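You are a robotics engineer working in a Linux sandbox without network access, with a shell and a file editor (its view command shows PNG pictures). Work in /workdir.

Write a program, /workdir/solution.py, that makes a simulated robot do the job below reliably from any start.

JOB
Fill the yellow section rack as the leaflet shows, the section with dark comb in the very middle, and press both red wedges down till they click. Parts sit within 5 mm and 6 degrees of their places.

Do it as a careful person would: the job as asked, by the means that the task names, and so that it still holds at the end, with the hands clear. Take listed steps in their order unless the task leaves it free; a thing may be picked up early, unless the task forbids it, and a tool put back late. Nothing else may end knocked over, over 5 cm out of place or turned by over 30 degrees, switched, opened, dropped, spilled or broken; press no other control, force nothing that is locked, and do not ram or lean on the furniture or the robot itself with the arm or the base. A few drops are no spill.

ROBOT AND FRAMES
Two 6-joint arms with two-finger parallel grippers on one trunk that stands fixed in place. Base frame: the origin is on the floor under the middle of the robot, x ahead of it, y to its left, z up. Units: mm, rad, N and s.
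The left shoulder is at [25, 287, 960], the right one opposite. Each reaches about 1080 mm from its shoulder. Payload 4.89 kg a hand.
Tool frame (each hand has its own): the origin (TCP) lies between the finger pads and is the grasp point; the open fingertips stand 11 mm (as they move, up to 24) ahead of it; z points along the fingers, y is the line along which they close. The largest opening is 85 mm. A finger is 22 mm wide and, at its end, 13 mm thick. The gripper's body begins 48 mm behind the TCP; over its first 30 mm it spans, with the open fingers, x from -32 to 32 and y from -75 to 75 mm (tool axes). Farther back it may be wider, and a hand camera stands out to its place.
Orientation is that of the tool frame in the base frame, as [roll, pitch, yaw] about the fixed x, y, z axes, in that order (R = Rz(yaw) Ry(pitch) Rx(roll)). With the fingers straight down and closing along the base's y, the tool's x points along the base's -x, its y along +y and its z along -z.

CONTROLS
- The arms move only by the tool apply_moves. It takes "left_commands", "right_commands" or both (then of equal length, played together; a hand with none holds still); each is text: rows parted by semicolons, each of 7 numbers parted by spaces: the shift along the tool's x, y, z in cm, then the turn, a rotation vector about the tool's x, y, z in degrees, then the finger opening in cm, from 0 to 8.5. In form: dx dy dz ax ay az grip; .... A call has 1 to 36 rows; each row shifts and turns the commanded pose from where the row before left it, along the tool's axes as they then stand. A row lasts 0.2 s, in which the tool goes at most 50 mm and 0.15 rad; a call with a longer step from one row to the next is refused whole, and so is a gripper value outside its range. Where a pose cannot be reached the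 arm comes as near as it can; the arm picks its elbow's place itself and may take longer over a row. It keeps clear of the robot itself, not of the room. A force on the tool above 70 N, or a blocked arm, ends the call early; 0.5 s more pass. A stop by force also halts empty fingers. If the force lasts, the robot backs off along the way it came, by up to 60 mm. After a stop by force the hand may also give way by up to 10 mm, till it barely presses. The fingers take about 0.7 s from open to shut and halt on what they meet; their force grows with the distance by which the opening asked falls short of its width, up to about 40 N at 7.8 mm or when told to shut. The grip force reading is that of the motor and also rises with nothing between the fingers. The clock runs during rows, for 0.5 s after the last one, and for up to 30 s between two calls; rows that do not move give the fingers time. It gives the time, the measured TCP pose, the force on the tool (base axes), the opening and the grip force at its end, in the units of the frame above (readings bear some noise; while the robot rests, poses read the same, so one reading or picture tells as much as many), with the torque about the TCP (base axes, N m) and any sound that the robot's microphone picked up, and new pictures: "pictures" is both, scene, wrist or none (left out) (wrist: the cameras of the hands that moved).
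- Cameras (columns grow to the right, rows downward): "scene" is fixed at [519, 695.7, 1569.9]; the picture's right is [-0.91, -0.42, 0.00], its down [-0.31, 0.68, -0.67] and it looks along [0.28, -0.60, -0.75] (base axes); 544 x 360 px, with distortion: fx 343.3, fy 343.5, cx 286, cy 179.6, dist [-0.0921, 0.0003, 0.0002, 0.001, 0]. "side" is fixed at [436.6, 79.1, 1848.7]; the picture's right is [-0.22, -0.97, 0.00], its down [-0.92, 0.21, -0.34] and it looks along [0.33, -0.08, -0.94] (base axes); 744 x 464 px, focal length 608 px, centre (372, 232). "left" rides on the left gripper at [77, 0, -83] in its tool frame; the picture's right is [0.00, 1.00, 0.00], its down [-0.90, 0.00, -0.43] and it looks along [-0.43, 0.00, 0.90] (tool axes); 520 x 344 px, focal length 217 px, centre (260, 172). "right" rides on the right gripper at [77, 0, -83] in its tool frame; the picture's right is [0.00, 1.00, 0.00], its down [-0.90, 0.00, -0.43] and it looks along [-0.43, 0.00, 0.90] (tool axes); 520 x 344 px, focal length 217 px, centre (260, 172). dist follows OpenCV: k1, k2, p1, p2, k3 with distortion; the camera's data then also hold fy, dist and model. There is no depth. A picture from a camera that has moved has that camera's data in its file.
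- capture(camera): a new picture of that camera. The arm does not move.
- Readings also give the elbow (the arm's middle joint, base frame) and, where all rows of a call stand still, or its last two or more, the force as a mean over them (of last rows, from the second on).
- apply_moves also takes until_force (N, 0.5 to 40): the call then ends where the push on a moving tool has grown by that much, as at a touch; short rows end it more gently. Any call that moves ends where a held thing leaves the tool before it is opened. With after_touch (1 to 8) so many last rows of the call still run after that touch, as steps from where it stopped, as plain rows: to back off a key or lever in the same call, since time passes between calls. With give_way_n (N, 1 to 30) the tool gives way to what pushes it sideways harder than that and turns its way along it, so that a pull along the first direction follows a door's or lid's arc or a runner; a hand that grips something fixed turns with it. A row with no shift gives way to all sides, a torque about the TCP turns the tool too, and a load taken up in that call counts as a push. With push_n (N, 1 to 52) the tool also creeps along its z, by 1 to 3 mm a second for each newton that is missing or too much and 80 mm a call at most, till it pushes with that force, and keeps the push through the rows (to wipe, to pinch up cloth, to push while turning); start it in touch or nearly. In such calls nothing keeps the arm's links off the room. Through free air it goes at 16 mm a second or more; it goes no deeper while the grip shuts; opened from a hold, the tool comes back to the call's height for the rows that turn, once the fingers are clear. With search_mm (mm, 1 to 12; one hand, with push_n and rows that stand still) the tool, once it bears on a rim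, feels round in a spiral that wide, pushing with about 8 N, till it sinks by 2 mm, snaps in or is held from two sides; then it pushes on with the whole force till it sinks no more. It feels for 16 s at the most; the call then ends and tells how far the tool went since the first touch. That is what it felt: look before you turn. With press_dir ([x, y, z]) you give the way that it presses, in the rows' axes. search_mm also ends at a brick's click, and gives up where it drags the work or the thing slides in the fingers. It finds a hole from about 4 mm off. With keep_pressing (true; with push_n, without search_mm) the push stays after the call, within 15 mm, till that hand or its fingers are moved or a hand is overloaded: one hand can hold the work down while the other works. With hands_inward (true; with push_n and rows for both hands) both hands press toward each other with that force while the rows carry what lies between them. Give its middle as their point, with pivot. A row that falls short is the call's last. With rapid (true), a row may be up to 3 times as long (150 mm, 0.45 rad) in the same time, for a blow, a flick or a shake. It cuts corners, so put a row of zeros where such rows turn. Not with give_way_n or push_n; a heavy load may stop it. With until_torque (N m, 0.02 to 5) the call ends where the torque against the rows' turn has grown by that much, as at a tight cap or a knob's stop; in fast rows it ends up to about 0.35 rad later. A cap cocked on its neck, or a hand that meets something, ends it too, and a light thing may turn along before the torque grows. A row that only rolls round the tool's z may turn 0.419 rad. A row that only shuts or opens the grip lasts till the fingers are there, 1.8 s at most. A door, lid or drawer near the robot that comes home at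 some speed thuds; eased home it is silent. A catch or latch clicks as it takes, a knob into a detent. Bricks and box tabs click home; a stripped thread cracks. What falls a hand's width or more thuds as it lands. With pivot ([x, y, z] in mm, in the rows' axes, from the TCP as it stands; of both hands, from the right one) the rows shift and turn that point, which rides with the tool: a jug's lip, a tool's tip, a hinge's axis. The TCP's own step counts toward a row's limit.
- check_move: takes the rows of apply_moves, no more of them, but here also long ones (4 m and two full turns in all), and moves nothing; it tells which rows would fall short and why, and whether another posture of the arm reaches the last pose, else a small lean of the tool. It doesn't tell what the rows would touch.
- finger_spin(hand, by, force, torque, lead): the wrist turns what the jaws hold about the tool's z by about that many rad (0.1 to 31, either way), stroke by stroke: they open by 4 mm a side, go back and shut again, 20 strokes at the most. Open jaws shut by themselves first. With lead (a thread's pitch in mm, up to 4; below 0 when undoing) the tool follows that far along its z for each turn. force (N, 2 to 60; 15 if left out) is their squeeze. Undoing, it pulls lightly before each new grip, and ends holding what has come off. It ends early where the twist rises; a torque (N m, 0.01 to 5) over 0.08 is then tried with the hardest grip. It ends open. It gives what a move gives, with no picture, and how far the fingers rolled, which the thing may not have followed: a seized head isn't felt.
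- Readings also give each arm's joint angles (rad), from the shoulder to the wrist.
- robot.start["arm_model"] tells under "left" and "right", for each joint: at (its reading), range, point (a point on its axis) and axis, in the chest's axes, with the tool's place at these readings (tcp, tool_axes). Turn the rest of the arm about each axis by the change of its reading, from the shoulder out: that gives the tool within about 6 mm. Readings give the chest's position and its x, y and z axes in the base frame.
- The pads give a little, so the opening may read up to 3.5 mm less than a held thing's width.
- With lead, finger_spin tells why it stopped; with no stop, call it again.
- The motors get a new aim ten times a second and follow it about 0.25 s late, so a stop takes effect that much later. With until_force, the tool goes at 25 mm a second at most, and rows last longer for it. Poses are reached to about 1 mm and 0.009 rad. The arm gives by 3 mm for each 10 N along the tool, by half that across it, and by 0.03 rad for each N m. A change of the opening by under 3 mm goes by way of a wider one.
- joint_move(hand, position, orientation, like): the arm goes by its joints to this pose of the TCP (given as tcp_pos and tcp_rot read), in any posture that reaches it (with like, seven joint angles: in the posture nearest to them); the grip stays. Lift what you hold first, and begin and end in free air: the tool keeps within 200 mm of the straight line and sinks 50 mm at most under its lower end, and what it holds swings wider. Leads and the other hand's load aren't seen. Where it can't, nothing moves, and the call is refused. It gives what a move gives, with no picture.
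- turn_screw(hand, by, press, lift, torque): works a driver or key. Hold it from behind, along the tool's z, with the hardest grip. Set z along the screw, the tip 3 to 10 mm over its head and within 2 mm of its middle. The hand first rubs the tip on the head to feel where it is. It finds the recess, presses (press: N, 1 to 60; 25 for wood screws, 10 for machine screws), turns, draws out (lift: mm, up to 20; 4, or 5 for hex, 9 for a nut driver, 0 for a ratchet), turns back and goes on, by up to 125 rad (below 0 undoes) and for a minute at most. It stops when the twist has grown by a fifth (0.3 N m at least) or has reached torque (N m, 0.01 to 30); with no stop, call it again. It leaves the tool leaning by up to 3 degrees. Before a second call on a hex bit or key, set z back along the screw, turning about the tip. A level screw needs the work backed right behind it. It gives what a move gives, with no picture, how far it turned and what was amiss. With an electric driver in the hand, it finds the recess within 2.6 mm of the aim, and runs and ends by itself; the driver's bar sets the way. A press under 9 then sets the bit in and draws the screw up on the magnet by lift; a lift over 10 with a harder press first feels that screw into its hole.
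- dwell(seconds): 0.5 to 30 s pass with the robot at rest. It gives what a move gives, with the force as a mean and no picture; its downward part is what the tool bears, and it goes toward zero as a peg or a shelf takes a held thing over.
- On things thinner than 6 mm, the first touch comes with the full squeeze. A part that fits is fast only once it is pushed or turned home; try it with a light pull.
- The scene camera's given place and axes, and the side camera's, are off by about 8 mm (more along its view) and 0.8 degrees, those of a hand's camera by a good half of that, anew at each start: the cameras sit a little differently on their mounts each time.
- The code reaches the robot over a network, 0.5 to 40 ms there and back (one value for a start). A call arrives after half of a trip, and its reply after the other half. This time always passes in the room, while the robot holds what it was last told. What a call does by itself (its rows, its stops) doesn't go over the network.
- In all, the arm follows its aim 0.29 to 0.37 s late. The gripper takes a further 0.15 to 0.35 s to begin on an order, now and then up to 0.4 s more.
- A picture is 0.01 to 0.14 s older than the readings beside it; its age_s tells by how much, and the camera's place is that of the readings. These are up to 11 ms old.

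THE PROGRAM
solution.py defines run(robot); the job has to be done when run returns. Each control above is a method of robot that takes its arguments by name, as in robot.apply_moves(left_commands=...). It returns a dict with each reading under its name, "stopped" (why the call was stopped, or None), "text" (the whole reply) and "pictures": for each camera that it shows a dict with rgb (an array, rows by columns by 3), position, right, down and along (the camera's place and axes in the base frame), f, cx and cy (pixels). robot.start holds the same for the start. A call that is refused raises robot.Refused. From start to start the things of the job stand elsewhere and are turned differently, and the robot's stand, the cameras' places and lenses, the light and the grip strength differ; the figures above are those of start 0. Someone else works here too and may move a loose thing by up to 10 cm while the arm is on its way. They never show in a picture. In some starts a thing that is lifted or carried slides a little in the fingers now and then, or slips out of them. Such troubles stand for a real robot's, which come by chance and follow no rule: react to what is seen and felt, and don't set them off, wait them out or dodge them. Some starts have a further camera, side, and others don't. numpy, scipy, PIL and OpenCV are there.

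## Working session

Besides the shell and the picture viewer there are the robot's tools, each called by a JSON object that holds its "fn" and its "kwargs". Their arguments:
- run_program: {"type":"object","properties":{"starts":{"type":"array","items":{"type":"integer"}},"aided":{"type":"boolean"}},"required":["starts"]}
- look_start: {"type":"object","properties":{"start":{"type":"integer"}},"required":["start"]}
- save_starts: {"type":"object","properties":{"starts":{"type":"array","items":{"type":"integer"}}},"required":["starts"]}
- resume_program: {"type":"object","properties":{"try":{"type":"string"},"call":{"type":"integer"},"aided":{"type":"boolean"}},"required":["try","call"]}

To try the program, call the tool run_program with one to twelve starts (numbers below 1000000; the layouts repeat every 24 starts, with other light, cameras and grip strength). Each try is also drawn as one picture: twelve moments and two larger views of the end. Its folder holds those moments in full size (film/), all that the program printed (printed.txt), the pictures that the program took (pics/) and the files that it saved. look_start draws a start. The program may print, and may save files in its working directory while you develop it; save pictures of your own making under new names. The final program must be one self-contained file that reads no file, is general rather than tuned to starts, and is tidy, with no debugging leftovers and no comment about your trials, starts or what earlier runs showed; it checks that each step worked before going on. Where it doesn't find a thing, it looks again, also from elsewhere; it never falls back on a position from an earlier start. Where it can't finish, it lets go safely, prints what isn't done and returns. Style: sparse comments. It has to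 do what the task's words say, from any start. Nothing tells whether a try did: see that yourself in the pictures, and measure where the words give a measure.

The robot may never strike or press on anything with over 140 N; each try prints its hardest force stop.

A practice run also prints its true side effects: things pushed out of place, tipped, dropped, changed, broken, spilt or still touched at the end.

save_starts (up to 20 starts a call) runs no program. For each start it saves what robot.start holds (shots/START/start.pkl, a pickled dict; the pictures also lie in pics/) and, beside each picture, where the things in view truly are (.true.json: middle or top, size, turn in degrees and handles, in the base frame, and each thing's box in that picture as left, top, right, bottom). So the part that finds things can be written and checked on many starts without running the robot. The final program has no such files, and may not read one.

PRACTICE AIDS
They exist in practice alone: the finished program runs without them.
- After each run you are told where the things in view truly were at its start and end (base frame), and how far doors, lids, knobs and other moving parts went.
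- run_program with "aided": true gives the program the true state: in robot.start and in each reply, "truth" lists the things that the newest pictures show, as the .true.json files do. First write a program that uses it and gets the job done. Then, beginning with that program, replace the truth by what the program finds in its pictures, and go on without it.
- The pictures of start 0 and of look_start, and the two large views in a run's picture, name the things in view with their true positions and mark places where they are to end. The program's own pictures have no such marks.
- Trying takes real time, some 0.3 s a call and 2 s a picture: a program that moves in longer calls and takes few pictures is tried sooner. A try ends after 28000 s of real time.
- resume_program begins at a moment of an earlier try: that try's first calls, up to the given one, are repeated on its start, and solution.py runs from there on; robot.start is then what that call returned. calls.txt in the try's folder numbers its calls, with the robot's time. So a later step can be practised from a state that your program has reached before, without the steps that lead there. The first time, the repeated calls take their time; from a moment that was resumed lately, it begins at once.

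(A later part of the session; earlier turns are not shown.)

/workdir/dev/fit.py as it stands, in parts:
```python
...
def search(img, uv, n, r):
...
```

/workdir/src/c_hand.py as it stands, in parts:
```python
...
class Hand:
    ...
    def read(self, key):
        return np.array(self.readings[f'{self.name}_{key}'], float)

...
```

{"fn": "run_program", "kwargs": {"starts": [3,4,6,8,9,10,11,13,14,15]}}

```text
start 3: the program ran to its end; ended at 501 s after 210 calls; force stops 0; side effects: rack section6 on the floor; picture: runs/026_start3/film.png
truly, at the start (base frame, mm): section rack middle [721.0, 8.0, 789.0], turned -89.0 degrees; new section middle [659.0, 282.0, 794.0], turned -96.0 degrees; new section middle [750.0, 278.0, 794.0], turned -88.0 degrees; new section middle [845.0, 329.0, 794.0], turned -94.0 degrees; new section middle [964.0, 288.0, 794.0], turned -125.0 degrees; bait section middle [665.0, -388.0, 794.0], turned -70.0 degrees; new section middle [661.0, -241.0, 794.0], turned -81.0 degrees; new section middle [764.0, -279.0, 794.0], turned -91.0 degrees; new section middle [840.0, -273.0, 794.0], turned -95.0 degrees; new section middle [926.0, -259.0, 794.0], turned -71.0 degrees; slotted separator middle [924.0, 39.0, 790.0], turned -101.0 degrees; slotted separator middle [958.0, 33.0, 790.0], turned -101.0 degrees; follower board middle [887.0, 46.0, 791.0], turned -101.0 degrees; wedge middle [688.0, 466.0, 794.0], turned -118.0 degrees; wedge middle [737.0, 440.0, 794.0], turned -118.0 degrees; wedge block middle [712.0, 453.0, 765.0], turned -118.0 degrees
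truly, at the end (base frame, mm): section rack middle [721.0, 9.0, 789.0], turned -89.0 degrees; new section middle [785.0, 118.0, 802.0], turned -89.0 degrees; new section middle [785.0, 9.0, 802.0], turned -89.0 degrees; new section middle [845.0, 329.0, 794.0], turned -94.0 degrees; new section middle [964.0, 288.0, 794.0], turned -125.0 degrees; bait section middle [665.0, -388.0, 794.0], turned -70.0 degrees; new section middle [436.0, -176.0, 23.0], turned -40.0 degrees; new section middle [764.0, -279.0, 794.0], turned -91.0 degrees; new section middle [840.0, -273.0, 794.0], turned -95.0 degrees; new section middle [926.0, -259.0, 794.0], turned -71.0 degrees; slotted separator middle [924.0, 39.0, 790.0], turned -101.0 degrees; slotted separator middle [958.0, 33.0, 790.0], turned -101.0 degrees; follower board middle [887.0, 46.0, 791.0], turned -101.0 degrees; wedge middle [688.0, 466.0, 794.0], turned -118.0 degrees; wedge middle [737.0, 440.0, 794.0], turned -118.0 degrees; wedge block middle [712.0, 453.0, 765.0], turned -118.0 degrees

start 4: the program ran to its end; ended at 1386 s after 696 calls; force stops 0; side effects: rack wedge1 on the floor; picture: runs/026_start4/film.png
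truly, at the start (base frame, mm): section rack middle [731.0, 14.0, 789.0], turned -86.0 degrees; new section middle [661.0, 288.0, 794.0], turned -90.0 degrees; new section middle [755.0, 314.0, 794.0], turned -98.0 degrees; new section middle [837.0, 276.0, 794.0], turned -83.0 degrees; new section middle [965.0, 308.0, 794.0], turned -72.0 degrees; bait section middle [727.0, -382.0, 794.0], turned -53.0 degrees; new section middle [671.0, -252.0, 794.0], turned -89.0 degrees; new section middle [745.0, -248.0, 794.0], turned -92.0 degrees; new section middle [846.0, -294.0, 794.0], turned -85.0 degrees; new section middle [921.0, -204.0, 794.0], turned -85.0 degrees; slotted separator middle [927.0, 35.0, 790.0], turned -89.0 degrees; slotted separator middle [962.0, 36.0, 790.0], turned -89.0 degrees; follower board middle [890.0, 34.0, 791.0], turned -89.0 degrees; wedge middle [655.0, 441.0, 794.0], turned -94.0 degrees; wedge middle [711.0, 437.0, 794.0], turned -94.0 degrees; wedge block middle [683.0, 439.0, 765.0], turned -94.0 degrees
truly, at the end (base frame, mm): section rack middle [732.0, 15.0, 789.0], turned -86.0 degrees; new section middle [789.0, 128.0, 802.0], turned -86.0 degrees; new section middle [796.0, 20.0, 802.0], turned -86.0 degrees; new section middle [738.0, 124.0, 802.0], turned -86.0 degrees; new section middle [685.0, 121.0, 802.0], turned -86.0 degrees; bait section middle [744.0, 15.0, 802.0], turned -86.0 degrees; new section middle [804.0, -89.0, 802.0], turned -86.0 degrees; new section middle [753.0, -93.0, 802.0], turned -86.0 degrees; new section middle [692.0, 12.0, 802.0], turned -86.0 degrees; new section middle [700.0, -97.0, 802.0], turned -86.0 degrees; slotted separator middle [771.0, 18.0, 793.0], turned -86.0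 degrees; slotted separator middle [718.0, 16.0, 793.0], turned -86.0 degrees; follower board middle [661.0, 8.0, 793.0], turned -86.0 degrees; wedge middle [488.0, 820.0, 6.0], turned -140.0 degrees; wedge middle [711.0, 437.0, 794.0], turned -94.0 degrees; wedge block middle [683.0, 439.0, 765.0], turned -94.0 degrees

start 6: the program ran to its end; ended at 2034 s after 872 calls; force stops 0; side effects: rack section8 on the floor; picture: runs/026_start6/film.png
truly, at the start (base frame, mm): section rack middle [732.0, 8.0, 789.0], turned -94.0 degrees; new section middle [664.0, 278.0, 794.0], turned -86.0 degrees; new section middle [740.0, 270.0, 794.0], turned -101.0 degrees; new section middle [833.0, 312.0, 794.0], turned -96.0 degrees; new section middle [945.0, 261.0, 794.0], turned -115.0 degrees; bait section middle [716.0, -421.0, 794.0], turned -106.0 degrees; new section middle [646.0, -291.0, 794.0], turned -90.0 degrees; new section middle [732.0, -279.0, 794.0], turned -88.0 degrees; new section middle [839.0, -257.0, 794.0], turned -90.0 degrees; new section middle [940.0, -262.0, 794.0], turned -88.0 degrees; slotted separator middle [929.0, -6.0, 790.0], turned -87.0 degrees; slotted separator middle [964.0, -4.0, 790.0], turned -87.0 degrees; follower board middle [892.0, -8.0, 791.0], turned -87.0 degrees; wedge middle [705.0, 438.0, 794.0], turned -82.0 degrees; wedge middle [761.0, 446.0, 794.0], turned -82.0 degrees; wedge block middle [733.0, 442.0, 765.0], turned -82.0 degrees
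truly, at the end (base frame, mm): section rack middle [733.0, 8.0, 789.0], turned -94.0 degrees; new section middle [805.0, 112.0, 802.0], turned -94.0 degrees; new section middle [797.0, 3.0, 802.0], turned -94.0 degrees; new section middle [754.0, 115.0, 802.0], turned -94.0 degrees; new section middle [703.0, 119.0, 802.0], turned -94.0 degrees; bait section middle [746.0, 7.0, 802.0], turned -94.0 degrees; new section middle [788.0, -105.0, 802.0], turned -94.0 degrees; new section middle [738.0, -102.0, 802.0], turned -94.0 degrees; new section middle [390.0, -300.0, 23.0], turned -13.0 degrees; new section middle [693.0, 11.0, 802.0], turned -94.0 degrees; slotted separator middle [772.0, 6.0, 793.0], turned -94.0 degrees; slotted separator middle [720.0, 10.0, 793.0], turned -94.0 degrees; follower board middle [889.0, -8.0, 791.0], turned -87.0 degrees; wedge middle [705.0, 439.0, 795.0], turned -82.0 degrees; wedge middle [761.0, 446.0, 794.0], turned -82.0 degrees; wedge block middle [733.0, 442.0, 765.0], turned -82.0 degrees

start 8: the program ran to its end; ended at 2435 s after 992 calls; force stops 0; side effects: rack section4 on the floor; picture: runs/026_start8/film.png
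truly, at the start (base frame, mm): section rack middle [722.0, 18.0, 789.0], turned -87.0 degrees; new section middle [650.0, 327.0, 794.0], turned -94.0 degrees; new section middle [739.0, 322.0, 794.0], turned -106.0 degrees; new section middle [835.0, 308.0, 794.0], turned -101.0 degrees; new section middle [922.0, 338.0, 794.0], turned -86.0 degrees; bait section middle [804.0, -381.0, 794.0], turned -113.0 degrees; new section middle [675.0, -270.0, 794.0], turned -84.0 degrees; new section middle [745.0, -250.0, 794.0], turned -89.0 degrees; new section middle [811.0, -241.0, 794.0], turned -88.0 degrees; new section middle [928.0, -209.0, 794.0], turned -114.0 degrees; slotted separator middle [940.0, 41.0, 790.0], turned -77.0 degrees; slotted separator middle [974.0, 49.0, 790.0], turned -77.0 degrees; follower board middle [903.0, 33.0, 791.0], turned -77.0 degrees; wedge middle [703.0, 449.0, 794.0], turned -88.0 degrees; wedge middle [759.0, 451.0, 794.0], turned -88.0 degrees
truly, at the end (base frame, mm): section rack middle [768.0, 107.0, 789.0], turned -78.0 degrees; new section middle [808.0, 227.0, 802.0], turned -78.0 degrees; new section middle [833.0, 121.0, 802.0], turned -78.0 degrees; new section middle [757.0, 217.0, 802.0], turned -78.0 degrees; new section middle [302.0, 700.0, 54.0], turned -95.0 degrees; bait section middle [781.0, 111.0, 802.0], turned -78.0 degrees; new section middle [855.0, 15.0, 802.0], turned 102.0 degrees; new section middle [803.0, 5.0, 802.0], turned -77.0 degrees; new section middle [703.0, 205.0, 802.0], turned -77.0 degrees; new section middle [728.0, 99.0, 802.0], turned -77.0 degrees; slotted separator middle [807.0, 117.0, 793.0], turned -78.0 degrees; slotted separator middle [755.0, 105.0, 793.0], turned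 -77.0 degrees; follower board middle [906.0, 36.0, 791.0], turned -77.0 degrees; wedge middle [703.0, 449.0, 794.0], turned -88.0 degrees; wedge middle [759.0, 451.0, 794.0], turned -88.0 degrees; wedge block middle [731.0, 450.0, 765.0], turned -88.0 degrees

start 9: the program ran to its end; ended at 1661 s after 777 calls; force stops 0; side effects: none; picture: runs/026_start9/film.png
truly, at the start (base frame, mm): section rack middle [729.0, 6.0, 789.0], turned -89.0 degrees; new section middle [642.0, 304.0, 794.0], turned -97.0 degrees; new section middle [736.0, 271.0, 794.0], turned -116.0 degrees; new section middle [839.0, 293.0, 794.0], turned -96.0 degrees; new section middle [955.0, 296.0, 794.0], turned -63.0 degrees; bait section middle [780.0, -435.0, 794.0], turned -53.0 degrees; new section middle [659.0, -297.0, 794.0], turned -82.0 degrees; new section middle [740.0, -256.0, 794.0], turned -92.0 degrees; new section middle [811.0, -256.0, 794.0], turned -88.0 degrees; new section middle [903.0, -290.0, 794.0], turned -103.0 degrees; slotted separator middle [948.0, 16.0, 790.0], turned -93.0 degrees; slotted separator middle [983.0, 14.0, 790.0], turned -93.0 degrees; follower board middle [910.0, 18.0, 791.0], turned -93.0 degrees; wedge middle [801.0, 441.0, 794.0], turned -118.0 degrees; wedge middle [850.0, 414.0, 794.0], turned -118.0 degrees; wedge block middle [826.0, 427.0, 765.0], turned -118.0 degrees
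truly, at the end (base frame, mm): section rack middle [737.0, 6.0, 789.0], turned -87.0 degrees; new section middle [796.0, 119.0, 802.0], turned -86.0 degrees; new section middle [803.0, 10.0, 802.0], turned 93.0 degrees; new section middle [743.0, 116.0, 802.0], turned -86.0 degrees; new section middle [692.0, 112.0, 802.0], turned -87.0 degrees; bait section middle [751.0, 7.0, 802.0], turned -87.0 degrees; new section middle [809.0, -98.0, 802.0], turned -87.0 degrees; new section middle [758.0, -101.0, 802.0], turned -87.0 degrees; new section middle [698.0, 5.0, 802.0], turned -87.0 degrees; new section middle [703.0, -104.0, 802.0], turned -87.0 degrees; slotted separator middle [777.0, 8.0, 793.0], turned -87.0 degrees; slotted separator middle [724.0, 5.0, 793.0], turned -87.0 degrees; follower board middle [668.0, 2.0, 793.0], turned -87.0 degrees; wedge middle [649.0, 86.0, 816.0], turned 91.0 degrees; wedge middle [803.0, 311.0, 759.0], turned -108.0 degrees; wedge block middle [827.0, 430.0, 765.0], turned -120.0 degrees

start 10: the program ran to its end; ended at 1137 s after 552 calls; force stops 0; side effects: rack section9 on the floor; picture: runs/026_start10/film.png
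truly, at the start (base frame, mm): section rack middle [726.0, 34.0, 789.0], turned -91.0 degrees; new section middle [644.0, 299.0, 794.0], turned -86.0 degrees; new section middle [737.0, 297.0, 794.0], turned -103.0 degrees; new section middle [842.0, 334.0, 794.0], turned -85.0 degrees; new section middle [962.0, 292.0, 794.0], turned -108.0 degrees; bait section middle [760.0, -426.0, 794.0], turned -122.0 degrees; new section middle [652.0, -255.0, 794.0], turned -80.0 degrees; new section middle [754.0, -265.0, 794.0], turned -96.0 degrees; new section middle [841.0, -266.0, 794.0], turned -94.0 degrees; new section middle [931.0, -272.0, 794.0], turned -84.0 degrees; slotted separator middle [918.0, 21.0, 790.0], turned -101.0 degrees; slotted separator middle [953.0, 14.0, 790.0], turned -101.0 degrees; follower board middle [882.0, 28.0, 791.0], turned -101.0 degrees; wedge middle [714.0, 475.0, 794.0], turned -102.0 degrees; wedge middle [768.0, 462.0, 794.0], turned -102.0 degrees; wedge block middle [741.0, 468.0, 765.0], turned -102.0 degrees
truly, at the end (base frame, mm): section rack middle [728.0, 34.0, 789.0], turned -91.0 degrees; new section middle [794.0, 142.0, 802.0], turned -91.0 degrees; new section middle [792.0, 33.0, 802.0], turned -91.0 degrees; new section middle [743.0, 142.0, 802.0], turned -91.0 degrees; new section middle [691.0, 143.0, 802.0], turned -91.0 degrees; bait section middle [740.0, 33.0, 802.0], turned -91.0 degrees; new section middle [791.0, -76.0, 802.0], turned -91.0 degrees; new section middle [737.0, -76.0, 802.0], turned -91.0 degrees; new section middle [689.0, 35.0, 802.0], turned -91.0 degrees; new section middle [752.0, -237.0, 23.0], turned -95.0 degrees; slotted separator middle [767.0, 31.0, 793.0], turned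 -91.0 degrees; slotted separator middle [714.0, 32.0, 793.0], turned -91.0 degrees; follower board middle [878.0, 28.0, 791.0], turned -100.0 degrees; wedge middle [714.0, 475.0, 794.0], turned -102.0 degrees; wedge middle [768.0, 462.0, 794.0], turned -102.0 degrees; wedge block middle [741.0, 468.0, 765.0], turned -102.0 degrees

start 11: the program ran to its end; ended at 1485 s after 736 calls; force stops 0; side effects: rack wedge1 on the floor; picture: runs/026_start11/film.png
truly, at the start (base frame, mm): section rack middle [710.0, 3.0, 789.0], turned -89.0 degrees; new section middle [662.0, 288.0, 794.0], turned -89.0 degrees; new section middle [749.0, 277.0, 794.0], turned -81.0 degrees; new section middle [846.0, 309.0, 794.0], turned -87.0 degrees; new section middle [948.0, 317.0, 794.0], turned -87.0 degrees; bait section middle [745.0, -415.0, 794.0], turned -63.0 degrees; new section middle [629.0, -246.0, 794.0], turned -88.0 degrees; new section middle [728.0, -260.0, 794.0], turned -87.0 degrees; new section middle [815.0, -265.0, 794.0], turned -78.0 degrees; new section middle [905.0, -311.0, 794.0], turned -106.0 degrees; slotted separator middle [940.0, 20.0, 790.0], turned -100.0 degrees; slotted separator middle [975.0, 14.0, 790.0], turned -100.0 degrees; follower board middle [903.0, 27.0, 791.0], turned -100.0 degrees; wedge middle [702.0, 456.0, 794.0], turned -118.0 degrees; wedge middle [751.0, 430.0, 794.0], turned -118.0 degrees; wedge block middle [727.0, 443.0, 765.0], turned -118.0 degrees
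truly, at the end (base frame, mm): section rack middle [712.0, 3.0, 789.0], turned -89.0 degrees; new section middle [775.0, 112.0, 802.0], turned -89.0 degrees; new section middle [777.0, 4.0, 802.0], turned -89.0 degrees; new section middle [724.0, 111.0, 802.0], turned -89.0 degrees; new section middle [672.0, 111.0, 802.0], turned -90.0 degrees; bait section middle [725.0, 2.0, 802.0], turned -89.0 degrees; new section middle [780.0, -105.0, 802.0], turned -89.0 degrees; new section middle [728.0, -106.0, 802.0], turned -89.0 degrees; new section middle [672.0, 3.0, 802.0], turned -89.0 degrees; new section middle [675.0, -106.0, 802.0], turned -90.0 degrees; slotted separator middle [752.0, 4.0, 793.0], turned -89.0 degrees; slotted separator middle [699.0, 3.0, 793.0], turned -89.0 degrees; follower board middle [642.0, 1.0, 793.0], turned -90.0 degrees; wedge middle [267.0, 247.0, 6.0], turned 33.0 degrees; wedge middle [751.0, 430.0, 794.0], turned -118.0 degrees; wedge block middle [727.0, 443.0, 765.0], turned -118.0 degrees

start 13: the program ran to its end; ended at 333 s after 126 calls; force stops 0; side effects: none; picture: runs/026_start13/film.png
truly, at the start (base frame, mm): section rack middle [711.0, 36.0, 789.0], turned -92.0 degrees; new section middle [661.0, 295.0, 794.0], turned -87.0 degrees; new section middle [757.0, 290.0, 794.0], turned -97.0 degrees; new section middle [845.0, 316.0, 794.0], turned -96.0 degrees; new section middle [944.0, 316.0, 794.0], turned -87.0 degrees; bait section middle [849.0, -387.0, 794.0], turned -79.0 degrees; new section middle [658.0, -284.0, 794.0], turned -98.0 degrees; new section middle [758.0, -257.0, 794.0], turned -86.0 degrees; new section middle [837.0, -246.0, 794.0], turned -88.0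 degrees; new section middle [942.0, -251.0, 794.0], turned -66.0 degrees; slotted separator middle [895.0, 10.0, 790.0], turned -93.0 degrees; slotted separator middle [929.0, 9.0, 790.0], turned -93.0 degrees; follower board middle [857.0, 12.0, 791.0], turned -93.0 degrees; wedge middle [653.0, 407.0, 794.0], turned -68.0 degrees; wedge middle [705.0, 429.0, 794.0], turned -68.0 degrees; wedge block middle [679.0, 418.0, 765.0], turned -68.0 degrees
truly, at the end (base frame, mm): section rack middle [711.0, 36.0, 789.0], turned -92.0 degrees; new section middle [741.0, 76.0, 803.0], turned 88.0 degrees; new section middle [757.0, 290.0, 794.0], turned -97.0 degrees; new section middle [845.0, 316.0, 794.0], turned -96.0 degrees; new section middle [944.0, 316.0, 794.0], turned -87.0 degrees; bait section middle [849.0, -387.0, 794.0], turned -79.0 degrees; new section middle [658.0, -284.0, 794.0], turned -98.0 degrees; new section middle [758.0, -257.0, 794.0], turned -86.0 degrees; new section middle [837.0, -246.0, 794.0], turned -88.0 degrees; new section middle [942.0, -251.0, 794.0], turned -66.0 degrees; slotted separator middle [895.0, 10.0, 790.0], turned -93.0 degrees; slotted separator middle [929.0, 9.0, 790.0], turned -93.0 degrees; follower board middle [857.0, 12.0, 791.0], turned -93.0 degrees; wedge middle [653.0, 407.0, 794.0], turned -68.0 degrees; wedge middle [705.0, 429.0, 794.0], turned -68.0 degrees; wedge block middle [679.0, 418.0, 765.0], turned -68.0 degrees

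start 14: the program ran to its end; ended at 435 s after 182 calls; force stops 0; side effects: rack section6 on the floor; picture: runs/026_start14/film.png
truly, at the start (base frame, mm): section rack middle [719.0, 12.0, 789.0], turned -86.0 degrees; new section middle [666.0, 281.0, 794.0], turned -83.0 degrees; new section middle [738.0, 297.0, 794.0], turned -87.0 degrees; new section middle [824.0, 294.0, 794.0], turned -91.0 degrees; new section middle [944.0, 315.0, 794.0], turned -99.0 degrees; bait section middle [735.0, -388.0, 794.0], turned -107.0 degrees; new section middle [651.0, -265.0, 794.0], turned -84.0 degrees; new section middle [743.0, -243.0, 794.0], turned -96.0 degrees; new section middle [839.0, -299.0, 794.0], turned -78.0 degrees; new section middle [915.0, -256.0, 794.0], turned -94.0 degrees; slotted separator middle [909.0, 9.0, 790.0], turned -93.0 degrees; slotted separator middle [944.0, 7.0, 790.0], turned -93.0 degrees; follower board middle [872.0, 11.0, 791.0], turned -93.0 degrees; wedge middle [700.0, 436.0, 794.0], turned -117.0 degrees; wedge middle [750.0, 411.0, 794.0], turned -117.0 degrees; wedge block middle [725.0, 424.0, 765.0], turned -117.0 degrees
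truly, at the end (base frame, mm): section rack middle [719.0, 12.0, 789.0], turned -86.0 degrees; new section middle [775.0, 125.0, 802.0], turned -86.0 degrees; new section middle [784.0, 17.0, 802.0], turned -86.0 degrees; new section middle [824.0, 294.0, 794.0], turned -91.0 degrees; new section middle [944.0, 315.0, 794.0], turned -99.0 degrees; bait section middle [735.0, -388.0, 794.0], turned -107.0 degrees; new section middle [380.0, -494.0, 23.0], turned -167.0 degrees; new section middle [743.0, -243.0, 794.0], turned -96.0 degrees; new section middle [839.0, -299.0, 794.0], turned -78.0 degrees; new section middle [915.0, -256.0, 794.0], turned -94.0 degrees; slotted separator middle [909.0, 9.0, 790.0], turned -93.0 degrees; slotted separator middle [944.0, 7.0, 790.0], turned -93.0 degrees; follower board middle [872.0, 11.0, 791.0], turned -93.0 degrees; wedge middle [700.0, 436.0, 794.0], turned -117.0 degrees; wedge middle [750.0, 411.0, 794.0], turned -117.0 degrees; wedge block middle [725.0, 424.0, 765.0], turned -117.0 degrees

start 15: the program ran to its end; ended at 1711 s after 872 calls; force stops 4, the hardest at 97 N; side effects: none; picture: runs/026_start15/film.png
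truly, at the start (base frame, mm): section rack middle [718.0, 29.0, 789.0], turned -90.0 degrees; new section middle [641.0, 288.0, 794.0], turned -81.0 degrees; new section middle [717.0, 301.0, 794.0], turned -92.0 degrees; new section middle [806.0, 348.0, 794.0], turned -117.0 degrees; new section middle [915.0, 311.0, 794.0], turned -85.0 degrees; bait section middle [774.0, -427.0, 794.0], turned -71.0 degrees; new section middle [660.0, -257.0, 794.0], turned -88.0 degrees; new section middle [746.0, -236.0, 794.0], turned -83.0 degrees; new section middle [834.0, -249.0, 794.0], turned -102.0 degrees; new section middle [935.0, -285.0, 794.0], turned -90.0 degrees; slotted separator middle [946.0, 19.0, 790.0], turned -93.0 degrees; slotted separator middle [981.0, 17.0, 790.0], turned -93.0 degrees; follower board middle [909.0, 21.0, 791.0], turned -93.0 degrees; wedge middle [645.0, 438.0, 794.0], turned -102.0 degrees; wedge middle [700.0, 426.0, 794.0], turned -102.0 degrees; wedge block middle [673.0, 432.0, 765.0], turned -102.0 degrees
truly, at the end (base frame, mm): section rack middle [715.0, 29.0, 789.0], turned -90.0 degrees; new section middle [781.0, 30.0, 802.0], turned -91.0 degrees; new section middle [781.0, 138.0, 802.0], turned -90.0 degrees; new section middle [729.0, 136.0, 802.0], turned -90.0 degrees; new section middle [677.0, 139.0, 802.0], turned -90.0 degrees; bait section middle [728.0, 27.0, 802.0], turned -90.0 degrees; new section middle [780.0, -80.0, 802.0], turned -90.0 degrees; new section middle [727.0, -81.0, 802.0], turned -90.0 degrees; new section middle [675.0, 31.0, 802.0], turned -91.0 degrees; new section middle [673.0, -79.0, 802.0], turned -91.0 degrees; slotted separator middle [755.0, 30.0, 793.0], turned -90.0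 degrees; slotted separator middle [702.0, 30.0, 793.0], turned -90.0 degrees; follower board middle [644.0, 29.0, 793.0], turned -90.0 degrees; wedge middle [601.0, 352.0, 746.0], turned -169.0 degrees; wedge middle [719.0, 457.0, 794.0], turned -102.0 degrees; wedge block middle [691.0, 463.0, 765.0], turned -103.0 degrees
```

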